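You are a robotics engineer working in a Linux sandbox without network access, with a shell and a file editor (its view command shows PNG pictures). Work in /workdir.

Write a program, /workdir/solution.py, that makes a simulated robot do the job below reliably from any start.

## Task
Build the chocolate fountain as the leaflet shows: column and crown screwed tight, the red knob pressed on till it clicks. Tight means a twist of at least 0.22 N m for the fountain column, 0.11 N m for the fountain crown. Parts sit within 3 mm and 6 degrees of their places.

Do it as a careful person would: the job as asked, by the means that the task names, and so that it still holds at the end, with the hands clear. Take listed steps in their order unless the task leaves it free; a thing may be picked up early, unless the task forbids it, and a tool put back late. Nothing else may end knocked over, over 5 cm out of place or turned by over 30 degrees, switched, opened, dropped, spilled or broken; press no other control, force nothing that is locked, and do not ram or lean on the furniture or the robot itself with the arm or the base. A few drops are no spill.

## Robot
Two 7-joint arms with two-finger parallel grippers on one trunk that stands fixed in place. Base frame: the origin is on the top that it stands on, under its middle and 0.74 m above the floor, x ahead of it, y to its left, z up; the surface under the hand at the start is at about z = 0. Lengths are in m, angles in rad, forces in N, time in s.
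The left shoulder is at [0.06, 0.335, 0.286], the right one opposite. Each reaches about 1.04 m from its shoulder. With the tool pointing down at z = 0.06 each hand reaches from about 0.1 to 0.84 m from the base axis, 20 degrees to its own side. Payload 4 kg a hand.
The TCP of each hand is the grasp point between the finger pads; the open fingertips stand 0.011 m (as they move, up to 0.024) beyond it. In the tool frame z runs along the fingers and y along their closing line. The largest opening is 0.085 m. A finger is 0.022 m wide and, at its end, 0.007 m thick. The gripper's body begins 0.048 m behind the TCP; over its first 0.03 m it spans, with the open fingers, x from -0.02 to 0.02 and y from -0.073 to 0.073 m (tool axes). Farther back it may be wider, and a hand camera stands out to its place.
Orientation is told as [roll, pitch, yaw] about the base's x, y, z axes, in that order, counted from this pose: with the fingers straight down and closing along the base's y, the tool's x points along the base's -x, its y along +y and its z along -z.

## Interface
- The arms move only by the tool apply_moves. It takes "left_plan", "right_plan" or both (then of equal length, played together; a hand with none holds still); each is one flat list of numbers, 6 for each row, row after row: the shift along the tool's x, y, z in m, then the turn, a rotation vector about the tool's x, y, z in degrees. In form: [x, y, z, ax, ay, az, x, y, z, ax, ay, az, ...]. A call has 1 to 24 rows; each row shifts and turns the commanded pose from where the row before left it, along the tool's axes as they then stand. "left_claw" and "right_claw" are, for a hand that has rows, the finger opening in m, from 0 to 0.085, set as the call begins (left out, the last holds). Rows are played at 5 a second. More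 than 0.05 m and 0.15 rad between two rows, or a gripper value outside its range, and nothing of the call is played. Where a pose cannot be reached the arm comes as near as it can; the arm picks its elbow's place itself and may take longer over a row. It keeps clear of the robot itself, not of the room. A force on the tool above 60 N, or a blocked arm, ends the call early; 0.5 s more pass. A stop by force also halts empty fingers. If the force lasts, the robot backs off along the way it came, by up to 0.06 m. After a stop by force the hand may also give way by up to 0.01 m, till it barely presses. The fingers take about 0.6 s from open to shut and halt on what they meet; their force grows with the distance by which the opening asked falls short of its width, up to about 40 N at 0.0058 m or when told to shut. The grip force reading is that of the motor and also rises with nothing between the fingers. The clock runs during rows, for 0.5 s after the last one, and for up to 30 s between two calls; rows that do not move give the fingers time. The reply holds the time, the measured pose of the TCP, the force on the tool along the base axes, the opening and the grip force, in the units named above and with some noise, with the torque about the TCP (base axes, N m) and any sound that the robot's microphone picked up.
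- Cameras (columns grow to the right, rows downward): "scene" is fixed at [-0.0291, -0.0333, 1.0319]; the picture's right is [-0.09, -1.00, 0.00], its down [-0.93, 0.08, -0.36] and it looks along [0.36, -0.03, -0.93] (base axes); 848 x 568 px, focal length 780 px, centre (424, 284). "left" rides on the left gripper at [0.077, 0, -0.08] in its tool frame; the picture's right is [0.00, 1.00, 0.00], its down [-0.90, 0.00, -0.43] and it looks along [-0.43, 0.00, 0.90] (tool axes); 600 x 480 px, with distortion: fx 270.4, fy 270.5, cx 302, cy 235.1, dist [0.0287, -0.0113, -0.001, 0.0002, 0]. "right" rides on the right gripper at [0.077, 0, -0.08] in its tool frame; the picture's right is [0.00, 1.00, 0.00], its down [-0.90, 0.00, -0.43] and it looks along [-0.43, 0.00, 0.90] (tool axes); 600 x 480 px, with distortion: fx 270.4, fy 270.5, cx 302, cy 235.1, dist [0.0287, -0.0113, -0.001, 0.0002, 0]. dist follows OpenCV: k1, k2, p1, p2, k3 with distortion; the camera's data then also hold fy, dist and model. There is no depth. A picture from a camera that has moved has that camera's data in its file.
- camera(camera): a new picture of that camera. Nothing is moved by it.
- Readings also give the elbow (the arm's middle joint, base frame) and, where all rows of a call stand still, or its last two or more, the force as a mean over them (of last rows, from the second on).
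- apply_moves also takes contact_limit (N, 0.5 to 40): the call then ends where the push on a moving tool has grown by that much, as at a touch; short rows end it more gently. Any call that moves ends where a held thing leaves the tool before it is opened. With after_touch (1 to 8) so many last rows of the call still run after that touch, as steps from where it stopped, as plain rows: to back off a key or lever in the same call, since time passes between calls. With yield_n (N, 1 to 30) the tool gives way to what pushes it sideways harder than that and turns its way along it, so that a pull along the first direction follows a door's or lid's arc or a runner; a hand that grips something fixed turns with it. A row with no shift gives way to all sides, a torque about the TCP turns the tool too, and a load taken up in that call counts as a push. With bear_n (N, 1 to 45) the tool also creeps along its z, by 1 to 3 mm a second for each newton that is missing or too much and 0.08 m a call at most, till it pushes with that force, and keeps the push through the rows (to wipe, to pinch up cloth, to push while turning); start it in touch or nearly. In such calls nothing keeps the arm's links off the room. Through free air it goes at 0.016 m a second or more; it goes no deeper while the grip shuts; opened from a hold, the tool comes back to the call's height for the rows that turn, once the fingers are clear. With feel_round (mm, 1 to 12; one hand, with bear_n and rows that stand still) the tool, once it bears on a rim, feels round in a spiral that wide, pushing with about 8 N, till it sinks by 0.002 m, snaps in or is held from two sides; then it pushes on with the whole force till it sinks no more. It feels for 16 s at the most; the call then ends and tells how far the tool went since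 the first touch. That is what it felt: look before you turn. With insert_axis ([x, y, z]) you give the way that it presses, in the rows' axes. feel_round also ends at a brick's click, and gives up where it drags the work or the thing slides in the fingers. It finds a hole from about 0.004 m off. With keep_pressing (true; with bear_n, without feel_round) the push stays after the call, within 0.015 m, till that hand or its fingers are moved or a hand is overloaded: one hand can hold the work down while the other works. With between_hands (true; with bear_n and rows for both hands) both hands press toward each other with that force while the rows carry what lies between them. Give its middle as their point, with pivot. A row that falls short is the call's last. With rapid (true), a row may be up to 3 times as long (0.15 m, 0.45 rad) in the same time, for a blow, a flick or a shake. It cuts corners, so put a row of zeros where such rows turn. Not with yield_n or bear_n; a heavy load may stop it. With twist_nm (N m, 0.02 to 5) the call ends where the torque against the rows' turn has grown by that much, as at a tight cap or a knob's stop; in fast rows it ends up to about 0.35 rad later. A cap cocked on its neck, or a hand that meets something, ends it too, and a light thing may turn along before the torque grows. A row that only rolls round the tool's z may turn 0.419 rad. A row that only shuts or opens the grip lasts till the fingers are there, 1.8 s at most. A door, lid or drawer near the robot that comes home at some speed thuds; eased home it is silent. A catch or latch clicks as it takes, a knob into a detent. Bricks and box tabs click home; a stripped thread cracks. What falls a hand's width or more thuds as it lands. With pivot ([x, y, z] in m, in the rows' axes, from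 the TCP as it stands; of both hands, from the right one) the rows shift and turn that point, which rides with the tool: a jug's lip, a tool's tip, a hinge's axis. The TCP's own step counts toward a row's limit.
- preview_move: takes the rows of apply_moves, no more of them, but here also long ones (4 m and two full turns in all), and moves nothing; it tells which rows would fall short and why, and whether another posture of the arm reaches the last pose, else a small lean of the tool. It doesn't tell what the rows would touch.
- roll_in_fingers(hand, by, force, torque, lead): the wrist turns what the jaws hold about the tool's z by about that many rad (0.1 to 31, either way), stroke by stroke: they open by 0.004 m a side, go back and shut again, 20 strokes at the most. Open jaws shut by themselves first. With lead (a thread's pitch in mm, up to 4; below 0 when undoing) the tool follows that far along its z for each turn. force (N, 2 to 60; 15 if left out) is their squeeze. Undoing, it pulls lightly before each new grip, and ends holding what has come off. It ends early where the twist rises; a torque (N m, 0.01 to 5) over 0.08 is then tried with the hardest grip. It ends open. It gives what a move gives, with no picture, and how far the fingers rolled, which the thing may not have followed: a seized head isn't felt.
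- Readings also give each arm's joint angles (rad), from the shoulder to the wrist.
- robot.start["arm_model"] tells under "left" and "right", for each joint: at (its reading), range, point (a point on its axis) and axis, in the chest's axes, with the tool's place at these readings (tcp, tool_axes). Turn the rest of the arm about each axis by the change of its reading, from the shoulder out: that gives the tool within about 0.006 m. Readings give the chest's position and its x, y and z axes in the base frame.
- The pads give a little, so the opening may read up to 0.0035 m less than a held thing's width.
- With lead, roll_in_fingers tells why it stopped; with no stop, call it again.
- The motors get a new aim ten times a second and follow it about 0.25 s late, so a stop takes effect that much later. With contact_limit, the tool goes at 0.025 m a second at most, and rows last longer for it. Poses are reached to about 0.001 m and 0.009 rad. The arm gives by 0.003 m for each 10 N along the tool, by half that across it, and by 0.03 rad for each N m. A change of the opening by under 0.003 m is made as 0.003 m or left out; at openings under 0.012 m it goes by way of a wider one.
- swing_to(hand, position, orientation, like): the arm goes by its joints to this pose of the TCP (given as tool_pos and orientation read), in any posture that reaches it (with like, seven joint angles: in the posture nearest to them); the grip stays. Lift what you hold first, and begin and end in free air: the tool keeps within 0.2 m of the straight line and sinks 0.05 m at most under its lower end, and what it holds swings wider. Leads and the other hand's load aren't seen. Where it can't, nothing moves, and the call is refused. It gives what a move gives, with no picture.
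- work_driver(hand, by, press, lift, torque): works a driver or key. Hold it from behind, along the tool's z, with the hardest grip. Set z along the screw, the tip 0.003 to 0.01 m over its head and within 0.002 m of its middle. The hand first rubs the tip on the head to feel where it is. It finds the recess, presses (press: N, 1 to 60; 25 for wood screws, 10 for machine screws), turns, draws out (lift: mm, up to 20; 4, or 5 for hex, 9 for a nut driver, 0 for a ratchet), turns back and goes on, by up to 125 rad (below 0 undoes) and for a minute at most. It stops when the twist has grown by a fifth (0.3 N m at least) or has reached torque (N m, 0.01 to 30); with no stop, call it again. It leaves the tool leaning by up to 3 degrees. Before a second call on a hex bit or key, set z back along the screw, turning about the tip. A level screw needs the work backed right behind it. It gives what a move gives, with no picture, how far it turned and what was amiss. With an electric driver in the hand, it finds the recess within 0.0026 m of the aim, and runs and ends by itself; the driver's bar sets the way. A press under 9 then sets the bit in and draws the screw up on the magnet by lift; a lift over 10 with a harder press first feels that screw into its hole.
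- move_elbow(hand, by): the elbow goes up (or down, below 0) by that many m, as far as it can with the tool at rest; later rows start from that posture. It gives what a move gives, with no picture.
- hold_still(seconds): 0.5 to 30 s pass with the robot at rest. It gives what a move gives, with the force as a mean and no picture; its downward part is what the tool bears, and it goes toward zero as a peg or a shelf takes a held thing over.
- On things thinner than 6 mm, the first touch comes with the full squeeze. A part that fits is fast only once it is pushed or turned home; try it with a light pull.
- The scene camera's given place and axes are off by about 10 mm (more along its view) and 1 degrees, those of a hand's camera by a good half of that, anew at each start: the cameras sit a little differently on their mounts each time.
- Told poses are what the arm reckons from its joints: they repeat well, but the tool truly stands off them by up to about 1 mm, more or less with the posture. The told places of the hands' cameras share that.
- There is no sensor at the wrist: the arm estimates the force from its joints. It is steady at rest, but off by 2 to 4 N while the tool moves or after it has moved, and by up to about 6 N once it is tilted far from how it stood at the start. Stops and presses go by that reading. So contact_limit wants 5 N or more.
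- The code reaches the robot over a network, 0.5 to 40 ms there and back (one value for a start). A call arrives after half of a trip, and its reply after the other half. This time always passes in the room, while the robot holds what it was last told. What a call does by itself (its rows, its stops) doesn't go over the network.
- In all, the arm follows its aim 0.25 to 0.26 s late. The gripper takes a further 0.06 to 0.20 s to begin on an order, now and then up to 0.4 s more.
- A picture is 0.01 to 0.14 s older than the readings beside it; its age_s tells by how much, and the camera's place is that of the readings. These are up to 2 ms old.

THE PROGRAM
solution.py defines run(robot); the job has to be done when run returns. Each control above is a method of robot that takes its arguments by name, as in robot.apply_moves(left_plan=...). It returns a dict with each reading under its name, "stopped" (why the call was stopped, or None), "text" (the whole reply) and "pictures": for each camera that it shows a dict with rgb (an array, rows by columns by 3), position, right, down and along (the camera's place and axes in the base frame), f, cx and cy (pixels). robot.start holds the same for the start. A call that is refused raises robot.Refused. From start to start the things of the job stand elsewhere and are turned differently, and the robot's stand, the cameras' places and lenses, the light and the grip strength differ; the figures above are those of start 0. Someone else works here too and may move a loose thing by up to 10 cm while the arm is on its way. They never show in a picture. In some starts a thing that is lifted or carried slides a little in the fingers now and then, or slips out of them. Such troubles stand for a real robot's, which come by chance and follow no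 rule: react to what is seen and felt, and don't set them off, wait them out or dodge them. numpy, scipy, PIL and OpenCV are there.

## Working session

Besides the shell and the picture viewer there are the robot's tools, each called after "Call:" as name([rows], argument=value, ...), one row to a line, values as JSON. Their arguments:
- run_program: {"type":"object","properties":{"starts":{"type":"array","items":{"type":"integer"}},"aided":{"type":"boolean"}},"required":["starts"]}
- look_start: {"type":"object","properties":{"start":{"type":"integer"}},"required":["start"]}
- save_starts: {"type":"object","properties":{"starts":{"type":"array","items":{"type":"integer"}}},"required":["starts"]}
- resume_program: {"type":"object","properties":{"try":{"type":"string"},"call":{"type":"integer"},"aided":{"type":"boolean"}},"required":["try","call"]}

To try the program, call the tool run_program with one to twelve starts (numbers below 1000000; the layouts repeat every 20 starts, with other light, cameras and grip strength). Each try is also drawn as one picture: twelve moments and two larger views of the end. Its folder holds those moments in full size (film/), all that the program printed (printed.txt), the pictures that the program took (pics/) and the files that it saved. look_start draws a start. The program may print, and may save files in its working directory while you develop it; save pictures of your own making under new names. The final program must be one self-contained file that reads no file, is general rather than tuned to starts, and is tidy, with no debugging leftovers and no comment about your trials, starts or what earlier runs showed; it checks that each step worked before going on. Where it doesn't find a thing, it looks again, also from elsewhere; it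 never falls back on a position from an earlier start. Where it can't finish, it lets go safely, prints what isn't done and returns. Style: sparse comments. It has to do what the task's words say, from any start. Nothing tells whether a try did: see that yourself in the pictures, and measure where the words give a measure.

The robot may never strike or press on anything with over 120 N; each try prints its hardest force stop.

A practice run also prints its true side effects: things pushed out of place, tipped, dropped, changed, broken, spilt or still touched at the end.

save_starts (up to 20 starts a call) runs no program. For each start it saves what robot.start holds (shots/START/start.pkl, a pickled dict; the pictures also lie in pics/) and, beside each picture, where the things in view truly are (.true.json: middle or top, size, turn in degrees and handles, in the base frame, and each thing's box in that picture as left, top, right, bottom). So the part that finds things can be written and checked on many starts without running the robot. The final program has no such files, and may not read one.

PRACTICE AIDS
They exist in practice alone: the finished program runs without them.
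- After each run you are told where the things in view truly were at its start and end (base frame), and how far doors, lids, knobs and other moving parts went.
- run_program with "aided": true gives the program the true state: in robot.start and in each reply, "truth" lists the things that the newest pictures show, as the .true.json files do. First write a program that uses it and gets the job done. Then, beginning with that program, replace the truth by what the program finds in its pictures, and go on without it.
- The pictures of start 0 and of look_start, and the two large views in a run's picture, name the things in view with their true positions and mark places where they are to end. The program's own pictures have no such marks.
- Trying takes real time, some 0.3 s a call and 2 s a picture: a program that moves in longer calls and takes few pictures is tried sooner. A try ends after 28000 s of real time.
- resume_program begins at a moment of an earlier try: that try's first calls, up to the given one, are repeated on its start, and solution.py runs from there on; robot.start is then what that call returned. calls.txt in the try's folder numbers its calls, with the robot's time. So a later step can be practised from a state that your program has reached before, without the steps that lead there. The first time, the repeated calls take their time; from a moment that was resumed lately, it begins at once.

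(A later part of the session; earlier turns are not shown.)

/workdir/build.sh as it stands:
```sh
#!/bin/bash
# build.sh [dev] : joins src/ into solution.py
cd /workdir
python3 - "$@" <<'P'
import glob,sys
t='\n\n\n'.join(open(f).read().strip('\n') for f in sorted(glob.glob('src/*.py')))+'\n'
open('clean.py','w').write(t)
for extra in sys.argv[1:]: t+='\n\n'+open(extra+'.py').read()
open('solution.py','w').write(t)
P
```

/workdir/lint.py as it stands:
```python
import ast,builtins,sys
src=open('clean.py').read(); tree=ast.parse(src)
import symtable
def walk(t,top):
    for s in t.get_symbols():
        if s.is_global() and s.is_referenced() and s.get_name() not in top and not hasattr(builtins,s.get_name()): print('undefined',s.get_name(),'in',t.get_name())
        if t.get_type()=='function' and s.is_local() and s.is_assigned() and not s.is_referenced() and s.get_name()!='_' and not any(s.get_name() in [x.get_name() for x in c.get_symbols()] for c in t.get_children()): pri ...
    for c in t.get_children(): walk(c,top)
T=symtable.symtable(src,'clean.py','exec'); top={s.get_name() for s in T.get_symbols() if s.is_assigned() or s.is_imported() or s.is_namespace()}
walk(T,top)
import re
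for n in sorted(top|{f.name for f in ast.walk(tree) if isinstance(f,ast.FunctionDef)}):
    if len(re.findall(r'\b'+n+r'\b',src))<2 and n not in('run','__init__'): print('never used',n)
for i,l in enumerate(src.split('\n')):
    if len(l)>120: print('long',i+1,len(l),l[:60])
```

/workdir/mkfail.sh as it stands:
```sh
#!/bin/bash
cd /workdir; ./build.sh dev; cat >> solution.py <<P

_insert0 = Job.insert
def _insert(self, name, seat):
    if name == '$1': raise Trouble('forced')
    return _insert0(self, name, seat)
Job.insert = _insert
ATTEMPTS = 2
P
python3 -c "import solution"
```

Call:
run_program(starts=[4,11], aided=true)

```text
start 4: the program ran to its end; ended at 574 s after 246 calls; force stops 0; side effects: none; picture: runs/045_start4/film.png
truly, at the start (base frame, m): fountain base middle [0.326, -0.052, 0.042], turned -66.0 degrees; fountain basin middle [0.415, 0.26, 0.021], turned -90.0 degrees; fountain auger middle [0.345, 0.11, 0.097], turned -90.0 degrees; large fountain tier middle [0.368, -0.399, 0.02], turned -85.0 degrees; middle fountain tier middle [0.229, -0.285, 0.02], turned -85.0 degrees; small fountain tier middle [0.225, -0.43, 0.02], turned -85.0 degrees; fountain column middle [0.455, 0.11, 0.079], turned -90.0 degrees; fountain crown middle [0.272, 0.3, 0.019], turned -90.0 degrees; auger knob middle [0.272, 0.2, 0.016], turned -90.0 degrees; basin tray middle [0.375, 0.215, 0.017], turned -90.0 degrees; leaflet middle [0.646, -0.062, 0.133], turned -90.0 degrees; tier tray middle [0.304, -0.349, 0.006], turned -85.0 degrees
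truly, at the end (base frame, m): fountain base middle [0.326, -0.052, 0.042], turned -66.0 degrees; fountain basin middle [0.326, -0.051, 0.072], turned 104.0 degrees; fountain auger middle [0.326, -0.052, 0.163], turned -135.0 degrees; large fountain tier middle [0.43, -0.035, 0.065], turned -57.0 degrees; middle fountain tier middle [0.229, -0.285, 0.02], turned -85.0 degrees; small fountain tier middle [0.225, -0.43, 0.02], turned -85.0 degrees; fountain column middle [0.326, -0.052, 0.133], turned 177.0 degrees; fountain crown middle [0.272, 0.3, 0.019], turned -90.0 degrees; auger knob middle [0.272, 0.2, 0.016], turned -90.0 degrees
While trying to put on the large tier: the large tier slipped from the fingers.
While trying to put on the large tier: the large tier was not found.
Stopped: could not put on the large tier. Not done: put on the large tier, put on the middle tier, put on the small tier, put on the crown, screw the crown tight, put on the knob, press the knob home.
calls 246 looks 52 cpu 97

start 11: the program ran to its end; ended at 391 s after 199 calls; force stops 0; side effects: none; picture: runs/045_start11/film.png
truly, at the start (base frame, m): fountain base middle [0.363, -0.007, 0.042], turned -98.0 degrees; fountain basin middle [0.365, 0.31, 0.021], turned -90.0 degrees; fountain auger middle [0.295, 0.16, 0.097], turned -90.0 degrees; large fountain tier middle [0.357, -0.342, 0.02], turned -91.0 degrees; middle fountain tier middle [0.229, -0.214, 0.02], turned -91.0 degrees; small fountain tier middle [0.211, -0.359, 0.02], turned -91.0 degrees; fountain column middle [0.405, 0.16, 0.079], turned -90.0 degrees; fountain crown middle [0.222, 0.35, 0.019], turned -90.0 degrees; auger knob middle [0.222, 0.25, 0.016], turned -90.0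 degrees; leaflet middle [0.59, -0.005, 0.133], turned -90.0 degrees; basin tray middle [0.325, 0.265, 0.017], turned -90.0 degrees; tier tray middle [0.298, -0.286, 0.006], turned -91.0 degrees
truly, at the end (base frame, m): fountain base middle [0.363, -0.007, 0.042], turned -100.0 degrees; fountain basin middle [0.364, -0.006, 0.072], turned 87.0 degrees; fountain auger middle [0.364, -0.006, 0.163], turned -150.0 degrees; large fountain tier middle [0.358, -0.342, 0.02], turned -90.0 degrees; middle fountain tier middle [0.229, -0.214, 0.02], turned -91.0 degrees; small fountain tier middle [0.211, -0.359, 0.02], turned -91.0 degrees; fountain column middle [0.363, -0.007, 0.133], turned -130.0 degrees; fountain crown middle [0.222, 0.35, 0.019], turned -90.0 degrees; auger knob middle [0.222, 0.25, 0.016], turned -90.0 degrees
While trying to put on the large tier: forced.
While trying to put on the large tier: forced.
Stopped: could not put on the large tier. Not done: put on the large tier, put on the middle tier, put on the small tier, put on the crown, screw the crown tight, put on the knob, press the knob home.
calls 199 looks 41 cpu 46
```

```bash
cd /workdir && ./mkfail.sh "basin"
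```

```text
(no output)
```

Call:
run_program(starts=[5,16], aided=true)

```text
start 5: the program ran to its end; ended at 194 s after 84 calls; force stops 0; side effects: none; picture: runs/046_start5/film.png
truly, at the start (base frame, m): fountain base middle [0.395, -0.117, 0.042], turned -102.0 degrees; fountain basin middle [0.415, 0.21, 0.021], turned -90.0 degrees; fountain auger middle [0.345, 0.06, 0.097], turned -90.0 degrees; large fountain tier middle [0.386, -0.432, 0.02], turned -79.0 degrees; middle fountain tier middle [0.234, -0.334, 0.02], turned -79.0 degrees; small fountain tier middle [0.247, -0.48, 0.02], turned -79.0 degrees; fountain column middle [0.455, 0.06, 0.079], turned -90.0 degrees; fountain crown middle [0.272, 0.25, 0.019], turned -90.0 degrees; auger knob middle [0.272, 0.15, 0.016], turned -90.0 degrees; leaflet middle [0.641, -0.088, 0.133], turned -90.0 degrees; basin tray middle [0.375, 0.165, 0.017], turned -90.0 degrees; tier tray middle [0.316, -0.39, 0.006], turned -79.0 degrees
truly, at the end (base frame, m): fountain base middle [0.395, -0.117, 0.042], turned -102.0 degrees; fountain basin middle [0.416, 0.21, 0.021], turned -90.0 degrees; fountain auger middle [0.345, 0.06, 0.097], turned -90.0 degrees; large fountain tier middle [0.386, -0.432, 0.02], turned -79.0 degrees; middle fountain tier middle [0.234, -0.334, 0.02], turned -79.0 degrees; small fountain tier middle [0.247, -0.48, 0.02], turned -79.0 degrees; fountain column middle [0.455, 0.06, 0.079], turned -90.0 degrees; fountain crown middle [0.272, 0.25, 0.019], turned -90.0 degrees
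While trying to put on the basin: forced.
While trying to put on the basin: forced.
Stopped: could not put on the basin. Not done: put on the basin, put on the column, screw the column tight, put on the auger, put on the large tier, put on the middle tier, put on the small tier, put on the crown, screw the crown tight, put on the knob, press the knob home.
calls 84 looks 18 cpu 40

start 16: the program ran to its end; ended at 187 s after 81 calls; force stops 0; side effects: none; picture: runs/046_start16/film.png
truly, at the start (base frame, m): fountain base middle [0.385, -0.071, 0.042], turned -83.0 degrees; fountain basin middle [0.415, 0.26, 0.021], turned -90.0 degrees; fountain auger middle [0.345, 0.11, 0.097], turned -90.0 degrees; large fountain tier middle [0.381, -0.42, 0.02], turned -106.0 degrees; middle fountain tier middle [0.291, -0.264, 0.02], turned -106.0 degrees; small fountain tier middle [0.236, -0.4, 0.02], turned -106.0 degrees; fountain column middle [0.455, 0.11, 0.079], turned -90.0 degrees; fountain crown middle [0.272, 0.3, 0.019], turned -90.0 degrees; auger knob middle [0.272, 0.2, 0.016], turned -90.0 degrees; basin tray middle [0.375, 0.215, 0.017], turned -90.0 degrees; leaflet middle [0.641, -0.041, 0.133], turned -91.0 degrees; tier tray middle [0.338, -0.351, 0.006], turned -106.0 degrees
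truly, at the end (base frame, m): fountain base middle [0.385, -0.071, 0.042], turned -83.0 degrees; fountain basin middle [0.415, 0.261, 0.021], turned -95.0 degrees; fountain auger middle [0.345, 0.11, 0.097], turned -90.0 degrees; large fountain tier middle [0.381, -0.42, 0.02], turned -106.0 degrees; middle fountain tier middle [0.291, -0.264, 0.02], turned -106.0 degrees; small fountain tier middle [0.236, -0.4, 0.02], turned -106.0 degrees; fountain column middle [0.455, 0.11, 0.079], turned -90.0 degrees; fountain crown middle [0.272, 0.3, 0.019], turned -90.0 degrees; auger knob middle [0.272, 0.2, 0.016], turned -90.0 degrees
While trying to put on the basin: forced.
While trying to put on the basin: forced.
Stopped: could not put on the basin. Not done: put on the basin, put on the column, screw the column tight, put on the auger, put on the large tier, put on the middle tier, put on the small tier, put on the crown, screw the crown tight, put on the knob, press the knob home.
calls 81 looks 18 cpu 39
```

View /workdir/runs/045_start4/film.png

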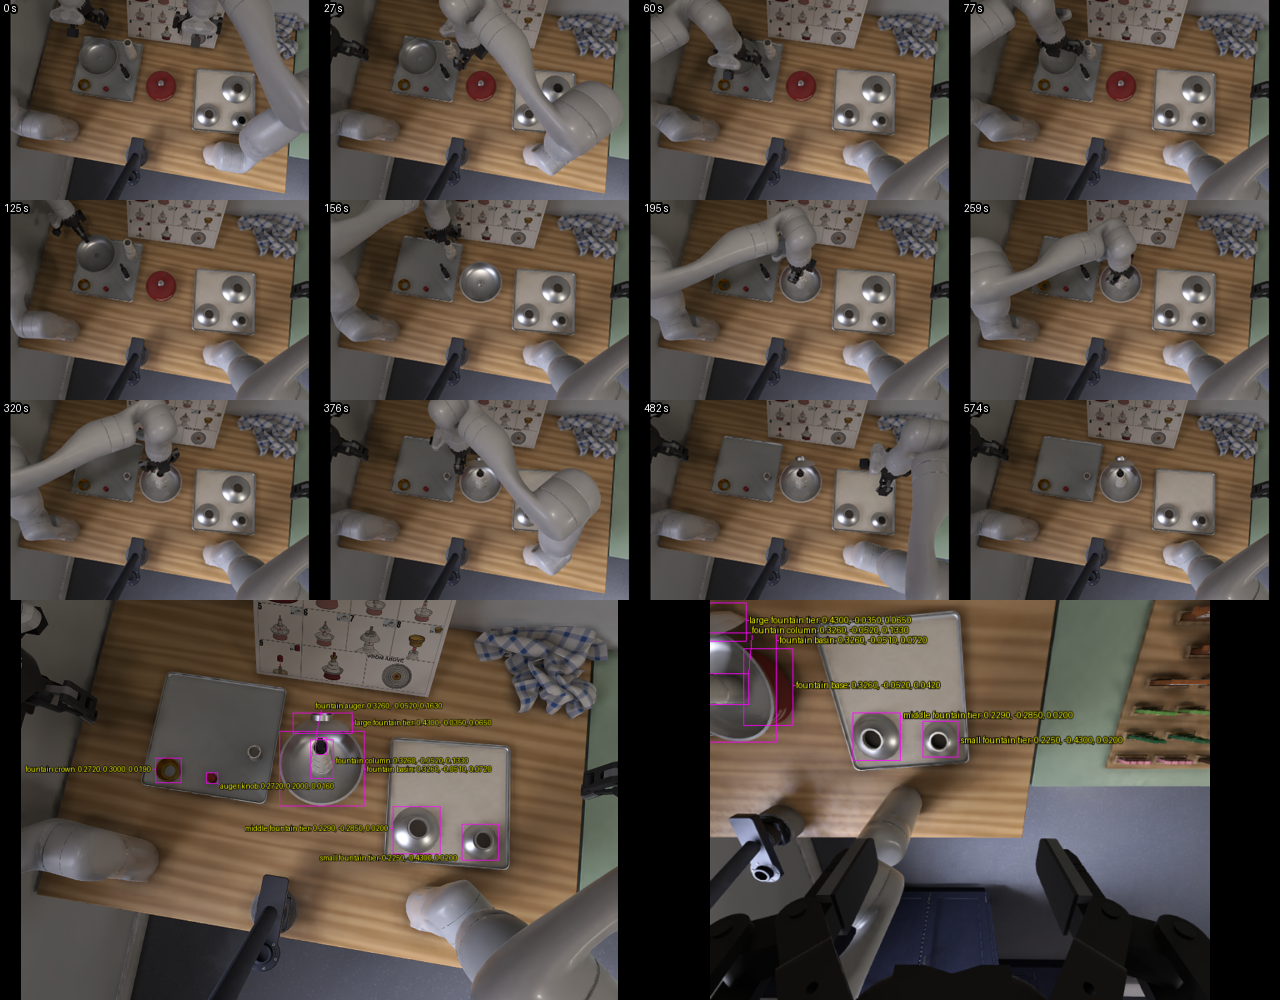

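```bash
cd /workdir && grep -n "== put_on large" runs/045_start4/log.txt; awk '/== put_on large/{f=1} f' runs/045_start4/log.txt | head -50 | cut -c1-330
```

```text
179:== put_on large tier cpu 41
200:== put_on large tier cpu 44
== put_on large tier cpu 41
  #162 327s l swing<swing<travel p[ 0.2696 -0.2901  0.4066] o[ 22.7  27.9 107.9] F[2.2, 4.0, -1.5] w0.0403 q[ 0.8  0.6 -0.4  1.  -0.3  1.2  0.3] dq 0.01 
  #163 332s l swing<swing<travel p[ 0.399  -0.3384  0.3017] o[ 0.6 65.2 60.6] F[1.4, 2.7, -1.7] w0.0403 q[ 0.6  1.  -0.4  0.9 -0.9  1.1  1.7] dq 0.03 
     fit v[31] locate<check_on large tier: 0.76 [ 0.3653 -0.3992  0.0031] ax[0. 0.] err [-2.7 -0.2 -0.9] tilt 0
  #166 335s l go<pick<put_on p[ 0.4026 -0.3402  0.0695] o[ 0.4 65.  60.3] F[1.2, 2.5, -1.9] w0.0853 q[ 0.6  1.3 -0.4  1.  -1.   1.   2.1] 
     fit v[32] locate<pick large tier: 0.76 [ 0.3654 -0.4     0.0037] ax[0.001 0.   ] err [-2.6 -1.  -0.3] tilt 0
  #169 337s l go<settle<pick p[ 0.3994 -0.3423  0.0699] o[ 0.4 65.  60.3] F[1.8, 1.9, -2.1] w0.0853 q[ 0.6  1.3 -0.4  1.  -1.   1.   2.1] 
  #170 340s l go<pick<put_on p[ 0.3697 -0.392   0.0431] o[ 0.4 65.  60.3] F[1.7, 4.0, -0.8] w0.0853 q[ 0.7  1.4 -0.4  0.9 -1.   0.9  2. ] 
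     fit v[33] locate<pick large tier: 0.79 [ 0.3657 -0.3994  0.0041] ax[0.001 0.   ] err [-2.3 -0.4  0.1] tilt 0
  #173 343s l grip<pick<put_on p[ 0.3698 -0.392   0.0431] o[ 0.5 65.  60.4] F[1.3, 4.3, -0.2] w0.0521 q[ 0.7  1.4 -0.4  0.9 -1.   0.9  2. ] 
  #174 344s l go<pick<put_on p[ 0.3699 -0.3915  0.0781] o[ 0.4 64.9 60.4] F[2.9, 1.9, -3.1] w0.0521 q[ 0.7  1.3 -0.4  0.9 -1.   0.9  2. ] 
  #175 347s l go<rise<pick p[ 0.3699 -0.3904  0.3122] o[ 0.6 65.  60.5] F[3.3, 1.9, -2.4] w0.0521 q[ 0.7  1.  -0.4  0.8 -0.9  1.1  1.6] 
  #176 349s l swing<swing<travel p[ 0.3859 -0.2153  0.3326] o[ 5.  74.4 51. ] F[0.3, 3.1, -1.2] w0.0521 q[ 0.4  1.  -0.3  1.  -1.   1.5  1.9] dq 0.04 
  #177 351s l swing<swing<travel p[0.4188 0.1107 0.3125] o[ 0.7 65.  60.5] F[2.6, 1.5, -2.7] w0.0521 q[-0.1  0.6 -0.   1.6 -0.9  1.7  2.4] dq 0.05 
     fit v[34] in_hand<put_on large tier: 0.67 [0.4152 0.1059 0.269 ] ax[0.02  0.025] err [-1.5  0.3  2. ] tilt 2
     fit v[34] in_hand<put_on large tier: 0.74 [0.4152 0.1058 0.2691] ax[0.021 0.028] err [-1.5  0.3  2.1] tilt 2
     fit v[34] locate<put_on stack4: 0.60 [ 0.3235 -0.0515  0.0005] ax[ 0.    -0.004] err [-2.5  0.3 -0. ] tilt 0
     fit v[34] seat<put_on stack4: 0.61 [ 0.3233 -0.052   0.0004] ax[ 0.001 -0.001] err [-2.7 -0.1 -0.1] tilt 0
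     fit v[34] seat<put_on column: 0.56 [ 0.3228 -0.053   0.0582] ax[ 0. -0.] err [-3.1 -1.  -0.3] tilt 0
  #180 354s l go<settle<line_up p[ 0.3494 -0.0102  0.3164] o[ 0.  63.9 59.9] F[1.6, 3.4, -2.5] w0.0164 q[ 0.1  0.5 -0.1  1.8 -1.   1.4  2.3] >> ['heard: thud', 'stopped in row 5 (left hand): the held thing left the tool; the commanded pose is now the measured one']
While trying to put on the large tier: the large tier slipped from the fingers.
== put_on large tier cpu 44
  #181 357s l swing<swing<travel p[ 0.3059 -0.1394  0.443 ] o[-29.6  27.1  11.9] F[1.9, 2.3, -2.5] w0.0000 q[ 0.6  0.3 -0.2  1.3 -0.6  1.4  2.1] dq 0.06 
  #182 359s l swing<swing<travel p[ 0.3225 -0.0519  0.2981] o[-0.3  0.2  0.1] F[1.8, -0.4, -0.3] w0.0000 q[ 1.   0.4  0.   1.4 -0.   1.3  2.2] dq 0.00 
  #183 361s l grip<come_over<_come p[ 0.3225 -0.0519  0.2982] o[-0.3  0.2  0.1] F[1.9, -0.4, -0.2] w0.0853 q[ 1.   0.4  0.   1.4 -0.   1.3  2.2] 
     fit v[35] locate<come_over stack4: 0.60 [ 0.3244 -0.0504  0.0003] ax[-0.    -0.004] err [-1.6  1.4 -0.2] tilt 0
     TWIST over large tier [-66 177]
     fit v[35] on_fountain<sits large tier: 0.29 [ 0.3249 -0.0498  0.0807] ax[-0.039 -0.004] err [-105.7  -14.9   31.7] tilt 62
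  #187 370s l swing<swing<park p[0.2501 0.3086 0.4502] o[  0.    0.1 179.9] F[4.2, -1.1, -1.2] w0.0853 q[ 0.1 -0.3  0.   1.6  0.   1.8 -0.1] dq 0.00 
  #188 372s r swing<swing<travel p[ 0.4103 -0.2933  0.3876] o[   0.2    0.  -135. ] F[-2.1, -0.9, -3.1] w0.0853 q[ 0.1  0.1 -0.   1.5  0.   1.5  0.7] dq 0.02 
  #189 375s r swing<swing<travel p[0.348  0.0089 0.2996] o[  0.    0.1 -89.9] F[1.7, 0.7, -1.9] w0.0853 q[ 0.9  0.3  0.   1.5 -0.   1.3  0.7] dq 0.01 
     det v[36] search<put_on large tier: 0.27 [ 0.1467 -0.3606  0.0039] ax[-0.  0.] err [-283.3 -325.6  -45.1] tilt 62
     det v[36] search<put_on large tier: 0.28 [ 0.1467 -0.3614  0.0032] ax[-0.015  0.034] err [-283.5 -325.9  -45.8] tilt 62
  #192 383s r swing<swing<travel p[ 0.3664 -0.009   0.3001] o[  -0.2    0.  -179.9] F[-0.3, 1.3, -0.4] w0.0853 q[ 0.8  0.3 -0.   1.5  0.   1.3 -0.8] dq 0.01 
     det v[36, 37] search<put_on large tier: 0.21 [0.3478 0.1045 0.004 ] ax[-0.  0.] err [-82.2 139.5 -45. ] tilt 62
     det v[36, 37] search<put_on large tier: 0.22 [0.3474 0.1054 0.0013] ax[-0.013 -0.011] err [-82.8 140.2 -47.7] tilt 62
  #195 392s r swing<swing<travel p[ 0.3483 -0.0267  0.3002] o[ 0.   0.1 89.8] F[-0.2, 2.6, -1.1] w0.0853 q[ 0.8  0.3 -0.   1.6  0.   1.3 -2.4] dq 0.00 
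     det vall search<put_on large tier: 0.20 [0.3477 0.1043 0.0039] ax[-0.  0.] err [-82.3 139.3 -45.1] tilt 62
     det vall search<put_on large tier: 0.21 [0.3473 0.1054 0.0009] ax[-0.019 -0.007] err [-83.  140.2 -48.1] tilt 62
  #198 405s r swing<swing<travel p[ 0.3395 -0.0171  0.2999] o[   0.2    0.  -135.2] F[0.3, -1.4, -2.5] w0.0853 q[ 0.8  0.3 -0.1  1.6  0.   1.3 -0.1] dq 0.06 
  #199 413s r swing<swing<travel p[ 0.3299 -0.0095  0.2998] o[0.2 0.  0. ] F[-0.2, 1.2, -0.5] w0.0853 q[ 0.8  0.3 -0.1  1.6  0.   1.3  2.3] dq 0.05 
     det vall search<put_on large tier: 0.20 [0.3477 0.1044 0.0039] ax[-0. -0.] err [-82.3 139.4 -45.1] tilt 62
     det vall search<put_on large tier: 0.21 [0.3472 0.1053 0.0003] ax[-0.018 -0.013] err [-83.1 140.  -48.7] tilt 62
  #202 421s r swing<swing<park p[ 0.3969 -0.2953  0.3845] o[ -0.1  -0.1 -90.2] F[0.5, 1.0, -1.4] w0.0853 q[ 0.2  0.1  0.1  1.6 -0.   1.5  1.5] dq 0.09 
  #203 424s r swing<swing<park p[ 0.251  -0.479   0.4498] o[  0.    0.1 180. ] F[1.4, 0.8, 0.1] w0.0853 q[-0.7 -0.2 -0.   1.5 -0.   1.8  0.7] dq 0.01 
  #204 428s l swing<swing<travel p[0.3294 0.2106 0.3002] o[ 0.2  0.  90. ] F[1.5, 1.9, -0.3] w0.0853 q[ 0.4 -0.  -0.   1.9 -0.   1.3  1.2] dq 0.03 
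     det v[40] search<put_on large tier: 0.25 [0.2605 0.0953 0.004 ] ax[-0.  0.] err [-169.5  130.3  -45. ] tilt 62
     det v[40] search<put_on large tier: 0.25 [0.4784 0.1307 0.0046] ax[-0.043  0.002] err [ 47.7 165.7 -44.4] tilt 62
  #207 436s l swing<swing<travel p[0.3474 0.2286 0.2994] o[   0.1    0.  -179.9] F[3.2, -1.1, -1.2] w0.0853 q[ 0.3  0.  -0.   1.9 -0.   1.3 -0.3] dq 0.00 
     det v[40, 41] search<put_on large tier: 0.23 [0.4573 0.2331 0.004 ] ax[ 0. -0.] err [ 27.3 268.1 -45. ] tilt 62
```

```bash
cd /workdir && ./build.sh && cp -r src src_047 && python3 lint.py | grep -v ^unused; cmp solution.py clean.py && grep -n "open(\|pickle\|truth" solution.py; python3 -c "import solution" && md5sum solution.py
```

```text
28d178c2c8d4ab8e826c98956939eed2  solution.py
```

Call:
run_program(starts=[200,201,202,203,204,205,206,207,208,209])

```text
start 200: the program ran to its end; ended at 883 s after 487 calls; force stops 0; side effects: none; picture: runs/047_start200/film.png
truly, at the start (base frame, m): fountain base middle [0.412, -0.098, 0.042], turned -91.0 degrees; fountain basin middle [0.404, 0.218, 0.021], turned -92.0 degrees; fountain auger middle [0.329, 0.07, 0.097], turned -92.0 degrees; large fountain tier middle [0.432, -0.391, 0.02], turned -91.0 degrees; middle fountain tier middle [0.303, -0.265, 0.02], turned -91.0 degrees; small fountain tier middle [0.287, -0.41, 0.02], turned -91.0 degrees; fountain column middle [0.439, 0.066, 0.079], turned -92.0 degrees; fountain crown middle [0.263, 0.262, 0.019], turned -92.0 degrees; auger knob middle [0.259, 0.162, 0.016], turned -92.0 degrees; leaflet middle [0.644, -0.198, 0.133], turned -89.0 degrees; basin tray middle [0.363, 0.174, 0.017], turned -92.0 degrees; tier tray middle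 [0.372, -0.336, 0.006], turned -91.0 degrees
truly, at the end (base frame, m): fountain base middle [0.412, -0.098, 0.042], turned -95.0 degrees; fountain basin middle [0.413, -0.098, 0.072], turned 55.0 degrees; fountain auger middle [0.412, -0.098, 0.163], turned -167.0 degrees; large fountain tier middle [0.412, -0.098, 0.096], turned -76.0 degrees; middle fountain tier middle [0.413, -0.099, 0.131], turned -107.0 degrees; small fountain tier middle [0.412, -0.099, 0.166], turned -61.0 degrees; fountain column middle [0.412, -0.098, 0.133], turned -177.0 degrees; fountain crown middle [0.412, -0.098, 0.213], turned 151.0 degrees; auger knob middle [0.412, -0.098, 0.255], turned -2.0 degrees
While trying to screw the column tight: the column is not tight yet.
While trying to screw the column tight: the column is not tight yet.
The fountain is built.

start 201: the program ran to its end; ended at 678 s after 357 calls; force stops 0; side effects: none; picture: runs/047_start201/film.png
truly, at the start (base frame, m): fountain base middle [0.35, -0.052, 0.042], turned -97.0 degrees; fountain basin middle [0.394, 0.265, 0.021], turned -89.0 degrees; fountain auger middle [0.326, 0.115, 0.097], turned -89.0 degrees; large fountain tier middle [0.377, -0.373, 0.02], turned -94.0 degrees; middle fountain tier middle [0.255, -0.24, 0.02], turned -94.0 degrees; small fountain tier middle [0.231, -0.384, 0.02], turned -94.0 degrees; fountain column middle [0.436, 0.116, 0.079], turned -89.0 degrees; fountain crown middle [0.251, 0.304, 0.019], turned -89.0 degrees; auger knob middle [0.252, 0.204, 0.016], turned -89.0 degrees; leaflet middle [0.636, -0.162, 0.133], turned -90.0 degrees; basin tray middle [0.355, 0.22, 0.017], turned -89.0 degrees; tier tray middle [0.321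, -0.315, 0.006], turned -94.0 degrees
truly, at the end (base frame, m): fountain base middle [0.35, -0.051, 0.042], turned -99.0 degrees; fountain basin middle [0.351, -0.051, 0.072], turned 74.0 degrees; fountain auger middle [0.349, -0.052, 0.163], turned -150.0 degrees; large fountain tier middle [0.35, -0.051, 0.096], turned -96.0 degrees; middle fountain tier middle [0.35, -0.051, 0.131], turned -126.0 degrees; small fountain tier middle [0.35, -0.051, 0.166], turned -82.0 degrees; fountain column middle [0.35, -0.051, 0.133], turned -176.0 degrees; fountain crown middle [0.35, -0.051, 0.213], turned 178.0 degrees; auger knob middle [0.349, -0.052, 0.255], turned 0.0 degrees
The fountain is built.

start 202: the program ran to its end; ended at 657 s after 353 calls; force stops 0; side effects: none; picture: runs/047_start202/film.png
truly, at the start (base frame, m): fountain base middle [0.314, -0.008, 0.042], turned -112.0 degrees; fountain basin middle [0.365, 0.31, 0.021], turned -90.0 degrees; fountain auger middle [0.295, 0.16, 0.097], turned -90.0 degrees; large fountain tier middle [0.375, -0.326, 0.02], turned -79.0 degrees; middle fountain tier middle [0.224, -0.226, 0.02], turned -79.0 degrees; small fountain tier middle [0.236, -0.372, 0.02], turned -79.0 degrees; fountain column middle [0.405, 0.16, 0.079], turned -90.0 degrees; fountain crown middle [0.222, 0.35, 0.019], turned -90.0 degrees; auger knob middle [0.222, 0.25, 0.016], turned -90.0 degrees; leaflet middle [0.59, -0.005, 0.133], turned -90.0 degrees; basin tray middle [0.325, 0.265, 0.017], turned -90.0 degrees; tier tray middle [0.306, -0.282, 0.006], turned -79.0 degrees
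truly, at the end (base frame, m): fountain base middle [0.314, -0.007, 0.042], turned -113.0 degrees; fountain basin middle [0.314, -0.007, 0.072], turned 103.0 degrees; fountain auger middle [0.314, -0.007, 0.163], turned -151.0 degrees; large fountain tier middle [0.314, -0.008, 0.096], turned -98.0 degrees; middle fountain tier middle [0.314, -0.007, 0.131], turned -114.0 degrees; small fountain tier middle [0.314, -0.007, 0.166], turned -68.0 degrees; fountain column middle [0.314, -0.007, 0.133], turned -131.0 degrees; fountain crown middle [0.314, -0.007, 0.213], turned -64.0 degrees; auger knob middle [0.314, -0.007, 0.255], turned 0.0 degrees
The fountain is built.

start 203: the program ran to its end; ended at 661 s after 354 calls; force stops 0; side effects: none; picture: runs/047_start203/film.png
truly, at the start (base frame, m): fountain base middle [0.347, 0.018, 0.042], turned -94.0 degrees; fountain basin middle [0.356, 0.362, 0.021], turned -89.0 degrees; fountain auger middle [0.287, 0.211, 0.097], turned -89.0 degrees; large fountain tier middle [0.344, -0.301, 0.02], turned -98.0 degrees; middle fountain tier middle [0.232, -0.159, 0.02], turned -98.0 degrees; small fountain tier middle [0.198, -0.301, 0.02], turned -98.0 degrees; fountain column middle [0.397, 0.212, 0.079], turned -89.0 degrees; fountain crown middle [0.212, 0.4, 0.019], turned -89.0 degrees; auger knob middle [0.213, 0.3, 0.016], turned -89.0 degrees; leaflet middle [0.588, 0.028, 0.133], turned -90.0 degrees; basin tray middle [0.316, 0.316, 0.017], turned -89.0 degrees; tier tray middle [0.292, -0.238, 0.006], turned -98.0 degrees
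truly, at the end (base frame, m): fountain base middle [0.347, 0.018, 0.042], turned -94.0 degrees; fountain basin middle [0.347, 0.019, 0.072], turned 151.0 degrees; fountain auger middle [0.347, 0.019, 0.163], turned -119.0 degrees; large fountain tier middle [0.346, 0.018, 0.096], turned -86.0 degrees; middle fountain tier middle [0.347, 0.018, 0.131], turned -143.0 degrees; small fountain tier middle [0.347, 0.019, 0.166], turned -53.0 degrees; fountain column middle [0.347, 0.018, 0.133], turned -127.0 degrees; fountain crown middle [0.347, 0.018, 0.213], turned -75.0 degrees; auger knob middle [0.347, 0.019, 0.255], turned -58.0 degrees
The fountain is built.

start 204: the program ran to its end; ended at 678 s after 360 calls; force stops 0; side effects: none; picture: runs/047_start204/film.png
truly, at the start (base frame, m): fountain base middle [0.326, -0.052, 0.042], turned -66.0 degrees; fountain basin middle [0.415, 0.26, 0.021], turned -90.0 degrees; fountain auger middle [0.345, 0.11, 0.097], turned -90.0 degrees; large fountain tier middle [0.368, -0.399, 0.02], turned -85.0 degrees; middle fountain tier middle [0.229, -0.285, 0.02], turned -85.0 degrees; small fountain tier middle [0.225, -0.431, 0.02], turned -85.0 degrees; fountain column middle [0.455, 0.11, 0.079], turned -90.0 degrees; fountain crown middle [0.272, 0.3, 0.019], turned -90.0 degrees; auger knob middle [0.272, 0.2, 0.016], turned -90.0 degrees; basin tray middle [0.375, 0.215, 0.017], turned -90.0 degrees; leaflet middle [0.646, -0.062, 0.133], turned -90.0 degrees; tier tray middle [0.304, -0.349, 0.006], turned -85.0 degrees
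truly, at the end (base frame, m): fountain base middle [0.326, -0.052, 0.042], turned -67.0 degrees; fountain basin middle [0.326, -0.051, 0.072], turned 104.0 degrees; fountain auger middle [0.327, -0.052, 0.163], turned -150.0 degrees; large fountain tier middle [0.326, -0.052, 0.096], turned -86.0 degrees; middle fountain tier middle [0.326, -0.052, 0.131], turned -56.0 degrees; small fountain tier middle [0.327, -0.051, 0.166], turned -56.0 degrees; fountain column middle [0.326, -0.052, 0.133], turned 172.0 degrees; fountain crown middle [0.326, -0.052, 0.213], turned -165.0 degrees; auger knob middle [0.327, -0.052, 0.255], turned -15.0 degrees
The fountain is built.

start 205: the program ran to its end; ended at 746 s after 376 calls; force stops 0; side effects: none; picture: runs/047_start205/film.png
truly, at the start (base frame, m): fountain base middle [0.395, -0.117, 0.042], turned -102.0 degrees; fountain basin middle [0.415, 0.21, 0.021], turned -90.0 degrees; fountain auger middle [0.345, 0.06, 0.097], turned -90.0 degrees; large fountain tier middle [0.386, -0.432, 0.02], turned -79.0 degrees; middle fountain tier middle [0.234, -0.334, 0.02], turned -79.0 degrees; small fountain tier middle [0.247, -0.48, 0.02], turned -79.0 degrees; fountain column middle [0.455, 0.06, 0.079], turned -90.0 degrees; fountain crown middle [0.272, 0.25, 0.019], turned -90.0 degrees; auger knob middle [0.272, 0.15, 0.016], turned -90.0 degrees; leaflet middle [0.641, -0.088, 0.133], turned -90.0 degrees; basin tray middle [0.375, 0.165, 0.017], turned -90.0 degrees; tier tray middle [0.316, -0.39, 0.006], turned -79.0 degrees
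truly, at the end (base frame, m): fountain base middle [0.395, -0.117, 0.042], turned -102.0 degrees; fountain basin middle [0.396, -0.117, 0.072], turned 60.0 degrees; fountain auger middle [0.394, -0.117, 0.163], turned -105.0 degrees; large fountain tier middle [0.395, -0.117, 0.096], turned 144.0 degrees; middle fountain tier middle [0.395, -0.118, 0.131], turned 114.0 degrees; small fountain tier middle [0.395, -0.117, 0.166], turned -22.0 degrees; fountain column middle [0.395, -0.117, 0.133], turned -113.0 degrees; fountain crown middle [0.395, -0.117, 0.213], turned 148.0 degrees; auger knob middle [0.394, -0.117, 0.255], turned -165.0 degrees
The fountain is built.

start 206: the program ran to its end; ended at 685 s after 365 calls; force stops 0; side effects: none; picture: runs/047_start206/film.png
truly, at the start (base frame, m): fountain base middle [0.282, 0.037, 0.042], turned -100.0 degrees; fountain basin middle [0.365, 0.36, 0.021], turned -90.0 degrees; fountain auger middle [0.295, 0.21, 0.097], turned -90.0 degrees; large fountain tier middle [0.381, -0.284, 0.02], turned -87.0 degrees; middle fountain tier middle [0.245, -0.166, 0.02], turned -87.0 degrees; small fountain tier middle [0.238, -0.312, 0.02], turned -87.0 degrees; fountain column middle [0.405, 0.21, 0.079], turned -90.0 degrees; fountain crown middle [0.222, 0.4, 0.019], turned -90.0 degrees; auger knob middle [0.222, 0.3, 0.016], turned -90.0 degrees; leaflet middle [0.59, 0.059, 0.133], turned -89.0 degrees; basin tray middle [0.325, 0.315, 0.017], turned -90.0 degrees; tier tray middle [0.318, -0.232, 0.006], turned -87.0 degrees
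truly, at the end (base frame, m): fountain base middle [0.282, 0.037, 0.042], turned -99.0 degrees; fountain basin middle [0.281, 0.037, 0.072], turned -164.0 degrees; fountain auger middle [0.282, 0.038, 0.163], turned -120.0 degrees; large fountain tier middle [0.282, 0.037, 0.096], turned -102.0 degrees; middle fountain tier middle [0.282, 0.037, 0.131], turned -117.0 degrees; small fountain tier middle [0.283, 0.037, 0.166], turned -71.0 degrees; fountain column middle [0.282, 0.037, 0.133], turned -173.0 degrees; fountain crown middle [0.282, 0.037, 0.213], turned -105.0 degrees; auger knob middle [0.282, 0.038, 0.255], turned -90.0 degrees
The fountain is built.

start 207: the program ran to its end; ended at 633 s after 341 calls; force stops 0; side effects: none; picture: runs/047_start207/film.png
truly, at the start (base frame, m): fountain base middle [0.301, -0.031, 0.042], turned -89.0 degrees; fountain basin middle [0.365, 0.31, 0.021], turned -90.0 degrees; fountain auger middle [0.295, 0.16, 0.097], turned -90.0 degrees; large fountain tier middle [0.379, -0.33, 0.02], turned -85.0 degrees; middle fountain tier middle [0.239, -0.215, 0.02], turned -85.0 degrees; small fountain tier middle [0.236, -0.361, 0.02], turned -85.0 degrees; fountain column middle [0.405, 0.16, 0.079], turned -90.0 degrees; fountain crown middle [0.222, 0.35, 0.019], turned -90.0 degrees; auger knob middle [0.222, 0.25, 0.016], turned -90.0 degrees; leaflet middle [0.6, 0.007, 0.133], turned -90.0 degrees; basin tray middle [0.325, 0.265, 0.017], turned -90.0 degrees; tier tray middle [0.315, -0.28, 0.006], turned -85.0 degrees
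truly, at the end (base frame, m): fountain base middle [0.301, -0.031, 0.042], turned -89.0 degrees; fountain basin middle [0.3, -0.031, 0.072], turned -136.0 degrees; fountain auger middle [0.301, -0.031, 0.163], turned -136.0 degrees; large fountain tier middle [0.301, -0.031, 0.096], turned -105.0 degrees; middle fountain tier middle [0.3, -0.031, 0.131], turned -117.0 degrees; small fountain tier middle [0.3, -0.03, 0.166], turned -71.0 degrees; fountain column middle [0.301, -0.031, 0.133], turned -125.0 degrees; fountain crown middle [0.301, -0.031, 0.213], turned -61.0 degrees; auger knob middle [0.301, -0.031, 0.255], turned -15.0 degrees
While trying to put on the large tier: the large tier slipped from the fingers.
The fountain is built.

start 208: the program ran to its end; ended at 669 s after 367 calls; force stops 0; side effects: none; picture: runs/047_start208/film.png
truly, at the start (base frame, m): fountain base middle [0.298, -0.098, 0.042], turned -105.0 degrees; fountain basin middle [0.345, 0.218, 0.021], turned -94.0 degrees; fountain auger middle [0.265, 0.073, 0.097], turned -94.0 degrees; large fountain tier middle [0.356, -0.433, 0.02], turned -93.0 degrees; middle fountain tier middle [0.233, -0.301, 0.02], turned -93.0 degrees; small fountain tier middle [0.21, -0.445, 0.02], turned -93.0 degrees; fountain column middle [0.375, 0.066, 0.079], turned -94.0 degrees; fountain crown middle [0.204, 0.267, 0.019], turned -94.0 degrees; auger knob middle [0.198, 0.167, 0.016], turned -94.0 degrees; basin tray middle [0.302, 0.176, 0.017], turned -94.0 degrees; leaflet middle [0.592, -0.109, 0.133], turned -92.0 degrees; tier tray middle [0.299, -0.375, 0.006], turned -93.0 degrees
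truly, at the end (base frame, m): fountain base middle [0.298, -0.098, 0.042], turned -105.0 degrees; fountain basin middle [0.297, -0.098, 0.072], turned -141.0 degrees; fountain auger middle [0.297, -0.098, 0.163], turned -138.0 degrees; large fountain tier middle [0.297, -0.098, 0.096], turned -109.0 degrees; middle fountain tier middle [0.298, -0.098, 0.131], turned -109.0 degrees; small fountain tier middle [0.298, -0.098, 0.166], turned -49.0 degrees; fountain column middle [0.298, -0.098, 0.133], turned -132.0 degrees; fountain crown middle [0.298, -0.098, 0.213], turned -65.0 degrees; auger knob middle [0.297, -0.098, 0.255], turned -18.0 degrees
The fountain is built.

start 209: the program ran to its end; ended at 681 s after 359 calls; force stops 0; side effects: none; picture: runs/047_start209/film.png
truly, at the start (base frame, m): fountain base middle [0.388, -0.052, 0.042], turned -105.0 degrees; fountain basin middle [0.405, 0.274, 0.021], turned -89.0 degrees; fountain auger middle [0.339, 0.122, 0.097], turned -89.0 degrees; large fountain tier middle [0.383, -0.381, 0.02], turned -85.0 degrees; middle fountain tier middle [0.244, -0.267, 0.02], turned -85.0 degrees; small fountain tier middle [0.241, -0.413, 0.02], turned -85.0 degrees; fountain column middle [0.449, 0.125, 0.079], turned -89.0 degrees; fountain crown middle [0.261, 0.31, 0.019], turned -89.0 degrees; auger knob middle [0.263, 0.21, 0.016], turned -89.0 degrees; basin tray middle [0.366, 0.228, 0.017], turned -89.0 degrees; leaflet middle [0.636, -0.045, 0.133], turned -90.0 degrees; tier tray middle [0.319, -0.331, 0.006], turned -85.0 degrees
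truly, at the end (base frame, m): fountain base middle [0.388, -0.052, 0.042], turned -105.0 degrees; fountain basin middle [0.389, -0.052, 0.072], turned 77.0 degrees; fountain auger middle [0.388, -0.052, 0.163], turned -164.0 degrees; large fountain tier middle [0.389, -0.053, 0.096], turned -72.0 degrees; middle fountain tier middle [0.388, -0.053, 0.131], turned -102.0 degrees; small fountain tier middle [0.389, -0.053, 0.166], turned -42.0 degrees; fountain column middle [0.388, -0.052, 0.133], turned -156.0 degrees; fountain crown middle [0.388, -0.052, 0.213], turned 165.0 degrees; auger knob middle [0.388, -0.052, 0.255], turned 1.0 degrees
The fountain is built.
```

```bash
cd /workdir && ls runs/047_start200 runs/047_start200/film; sed -n 95,260p runs/047_start200/calls.txt | cut -c1-170 | awk '{k=$0; sub(/^[ 0-9.:]+s?/,"",k); print}' | head -175; cat tight.py
```

```text
runs/047_start200:
calls.txt
film
film.png
pics
printed.txt
solution.py

runs/047_start200/film:
00_0s.png
01_27s.png
02_60s.png
03_123s.png
04_155s.png
05_194s.png
06_257s.png
07_337s.png
08_421s.png
09_580s.png
10_719s.png
11_883s.png
95 194.7 s camera
96 196.7 s apply_moves
97 197.8 s apply_moves
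98 198.8 s hold_still
99 198.8 s camera
100 205.0 s swing_to
101 210.9 s swing_to
102 211.9 s hold_still
103 211.9 s camera
104 214.7 s apply_moves
105 224.9 s roll_in_fingers
106 228.8 s apply_moves
107 229.7 s apply_moves
108 230.4 s apply_moves
109 231.1 s apply_moves
110 241.3 s roll_in_fingers
111 245.3 s apply_moves
112 246.0 s apply_moves
113 246.7 s apply_moves
114 256.7 s roll_in_fingers
115 260.7 s apply_moves
116 261.4 s apply_moves
117 262.1 s apply_moves
118 286.6 s roll_in_fingers
119 288.3 s apply_moves
120 289.6 s apply_moves
121 290.9 s apply_moves
122 292.2 s apply_moves
123 293.5 s apply_moves
124 294.8 s apply_moves
125 296.1 s apply_moves
126 297.4 s apply_moves
127 298.8 s apply_moves
128 300.1 s apply_moves
129 301.4 s apply_moves
130 302.9 s apply_moves
131 304.4 s apply_moves
132 305.7 s apply_moves
133 307.0 s apply_moves
134 308.3 s apply_moves
135 309.6 s apply_moves
136 310.9 s apply_moves
137 312.3 s apply_moves
138 313.6 s apply_moves
139 314.9 s apply_moves
140 316.2 s apply_moves
141 317.5 s apply_moves
142 319.2 s apply_moves
143 320.7 s apply_moves
144 322.0 s apply_moves
145 323.3 s apply_moves
146 324.6 s apply_moves
147 325.9 s apply_moves
148 327.3 s apply_moves
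149 328.6 s apply_moves
150 329.9 s apply_moves
151 331.2 s apply_moves
152 332.5 s apply_moves
153 333.8 s apply_moves
154 335.5 s apply_moves
155 337.2 s apply_moves
156 338.5 s apply_moves
157 339.9 s apply_moves
158 341.2 s apply_moves
159 342.5 s apply_moves
160 343.8 s apply_moves
161 345.1 s apply_moves
162 346.4 s apply_moves
163 347.7 s apply_moves
164 349.0 s apply_moves
165 350.3 s apply_moves
166 351.8 s apply_moves
167 353.5 s apply_moves
168 354.4 s apply_moves
169 355.5 s hold_still
170 355.5 s camera
171 359.0 s swing_to
172 362.1 s swing_to
173 363.1 s hold_still
174 363.1 s camera
175 365.9 s apply_moves
176 379.3 s roll_in_fingers
177 381.0 s apply_moves
178 382.3 s apply_moves
179 383.6 s apply_moves
180 384.9 s apply_moves
181 386.3 s apply_moves
182 387.6 s apply_moves
183 388.9 s apply_moves
184 390.2 s apply_moves
185 391.5 s apply_moves
186 392.8 s apply_moves
187 394.1 s apply_moves
188 395.6 s apply_moves
189 397.1 s apply_moves
190 398.4 s apply_moves
191 399.8 s apply_moves
192 401.1 s apply_moves
193 402.4 s apply_moves
194 403.7 s apply_moves
195 405.0 s apply_moves
196 406.3 s apply_moves
197 407.6 s apply_moves
198 408.9 s apply_moves
199 410.2 s apply_moves
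200 411.9 s apply_moves
201 413.4 s apply_moves
202 414.8 s apply_moves
203 416.1 s apply_moves
204 417.4 s apply_moves
205 418.7 s apply_moves
206 420.0 s apply_moves
207 421.3 s apply_moves
208 422.6 s apply_moves
209 423.9 s apply_moves
210 425.2 s apply_moves
211 426.5 s apply_moves
212 428.1 s apply_moves
213 429.8 s apply_moves
214 431.1 s apply_moves
215 432.4 s apply_moves
216 433.7 s apply_moves
217 435.0 s apply_moves
218 436.3 s apply_moves
219 437.6 s apply_moves
220 438.9 s apply_moves
221 440.2 s apply_moves
222 441.6 s apply_moves
223 442.9 s apply_moves
224 444.4 s apply_moves
225 445.9 s apply_moves
226 446.9 s apply_moves
227 447.9 s hold_still
228 447.9 s camera
229 450.4 s swing_to
230 451.4 s hold_still
231 451.4 s camera
232 454.2 s apply_moves
233 454.9 s apply_moves
234 455.6 s apply_moves
235 469.0 s roll_in_fingers
236 470.7 s apply_moves
237 472.0 s apply_moves
238 473.3 s apply_moves
239 474.6 s apply_moves
240 476.0 s apply_moves
241 477.3 s apply_moves
242 478.6 s apply_moves
243 479.9 s apply_moves
244 481.2 s apply_moves
245 482.5 s apply_moves
246 483.8 s apply_moves
247 485.5 s apply_moves
248 487.2 s apply_moves
249 488.5 s apply_moves
250 489.9 s apply_moves
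251 491.2 s apply_moves
252 492.5 s apply_moves
253 493.8 s apply_moves
254 495.3 s apply_moves
255 496.8 s apply_moves
256 497.7 s apply_moves
257 498.7 s hold_still
258 498.7 s camera
259 502.0 s swing_to
260 503.0 s hold_still
import re,sys
def check(run,s,y0,b0,b1,c,k):
    T=open(f'runs/{run:03d}_start{s}/log.txt').read().split('\n'); cur=None; d={}
    for l in T:
        if l.startswith('=='): cur=l.split(' cpu')[0][3:]
        m=re.search(r' grip<(pick|let_go).* o\[([^\]]*)\]',l)
        if m: d.setdefault(cur,{})[m[1]]=float(m[2].split()[2])
    w=lambda a:(a+180)%360-180
    pc,pk=(y0+d['put_on '+n]['let_go']-d['put_on '+n]['pick'] for n in ('column','crown'))
    print(run,s,'column beyond 720: %.0f'%w(pc-c+(b1-b0)),' crown beyond 720 (with what the column and base gave later): %.0f'%w(pk-k),' base %d'%(b0-b1))
if __name__=='__main__':
  for a in [(37,107,-90,-89,-90,-128,-50),(37,926,-90,-100,-100,-173,-105),(37,925,-90,-102,-102,-98,149),(37,935,-90,-90,-90,-127,-75),(37,111,-90,-98,-100,-134,-63),(37,112,-90,-89,-95,-134,-60),(37,113,-91,-76,-83,-135,-62),(37,114,-93,-93,-93,-117,-49),
  (33,100,-92,-91,-91,-174,163),(33,101,-89,-97,-103,-179,178),(33,102,-90,-112,-112,-173,-61),(33,103,-89,-94,-95,-158,-76),(33,104,-90,-66,-67,171,-165),(33,105,-90,-102,-104,-172,159),(33,106,-90,-100,-100,171,-121),(33,108,-94,-105,-105,-147,-77),(33,109,-89,-105,-105,-171,167)]: check(*a)
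```

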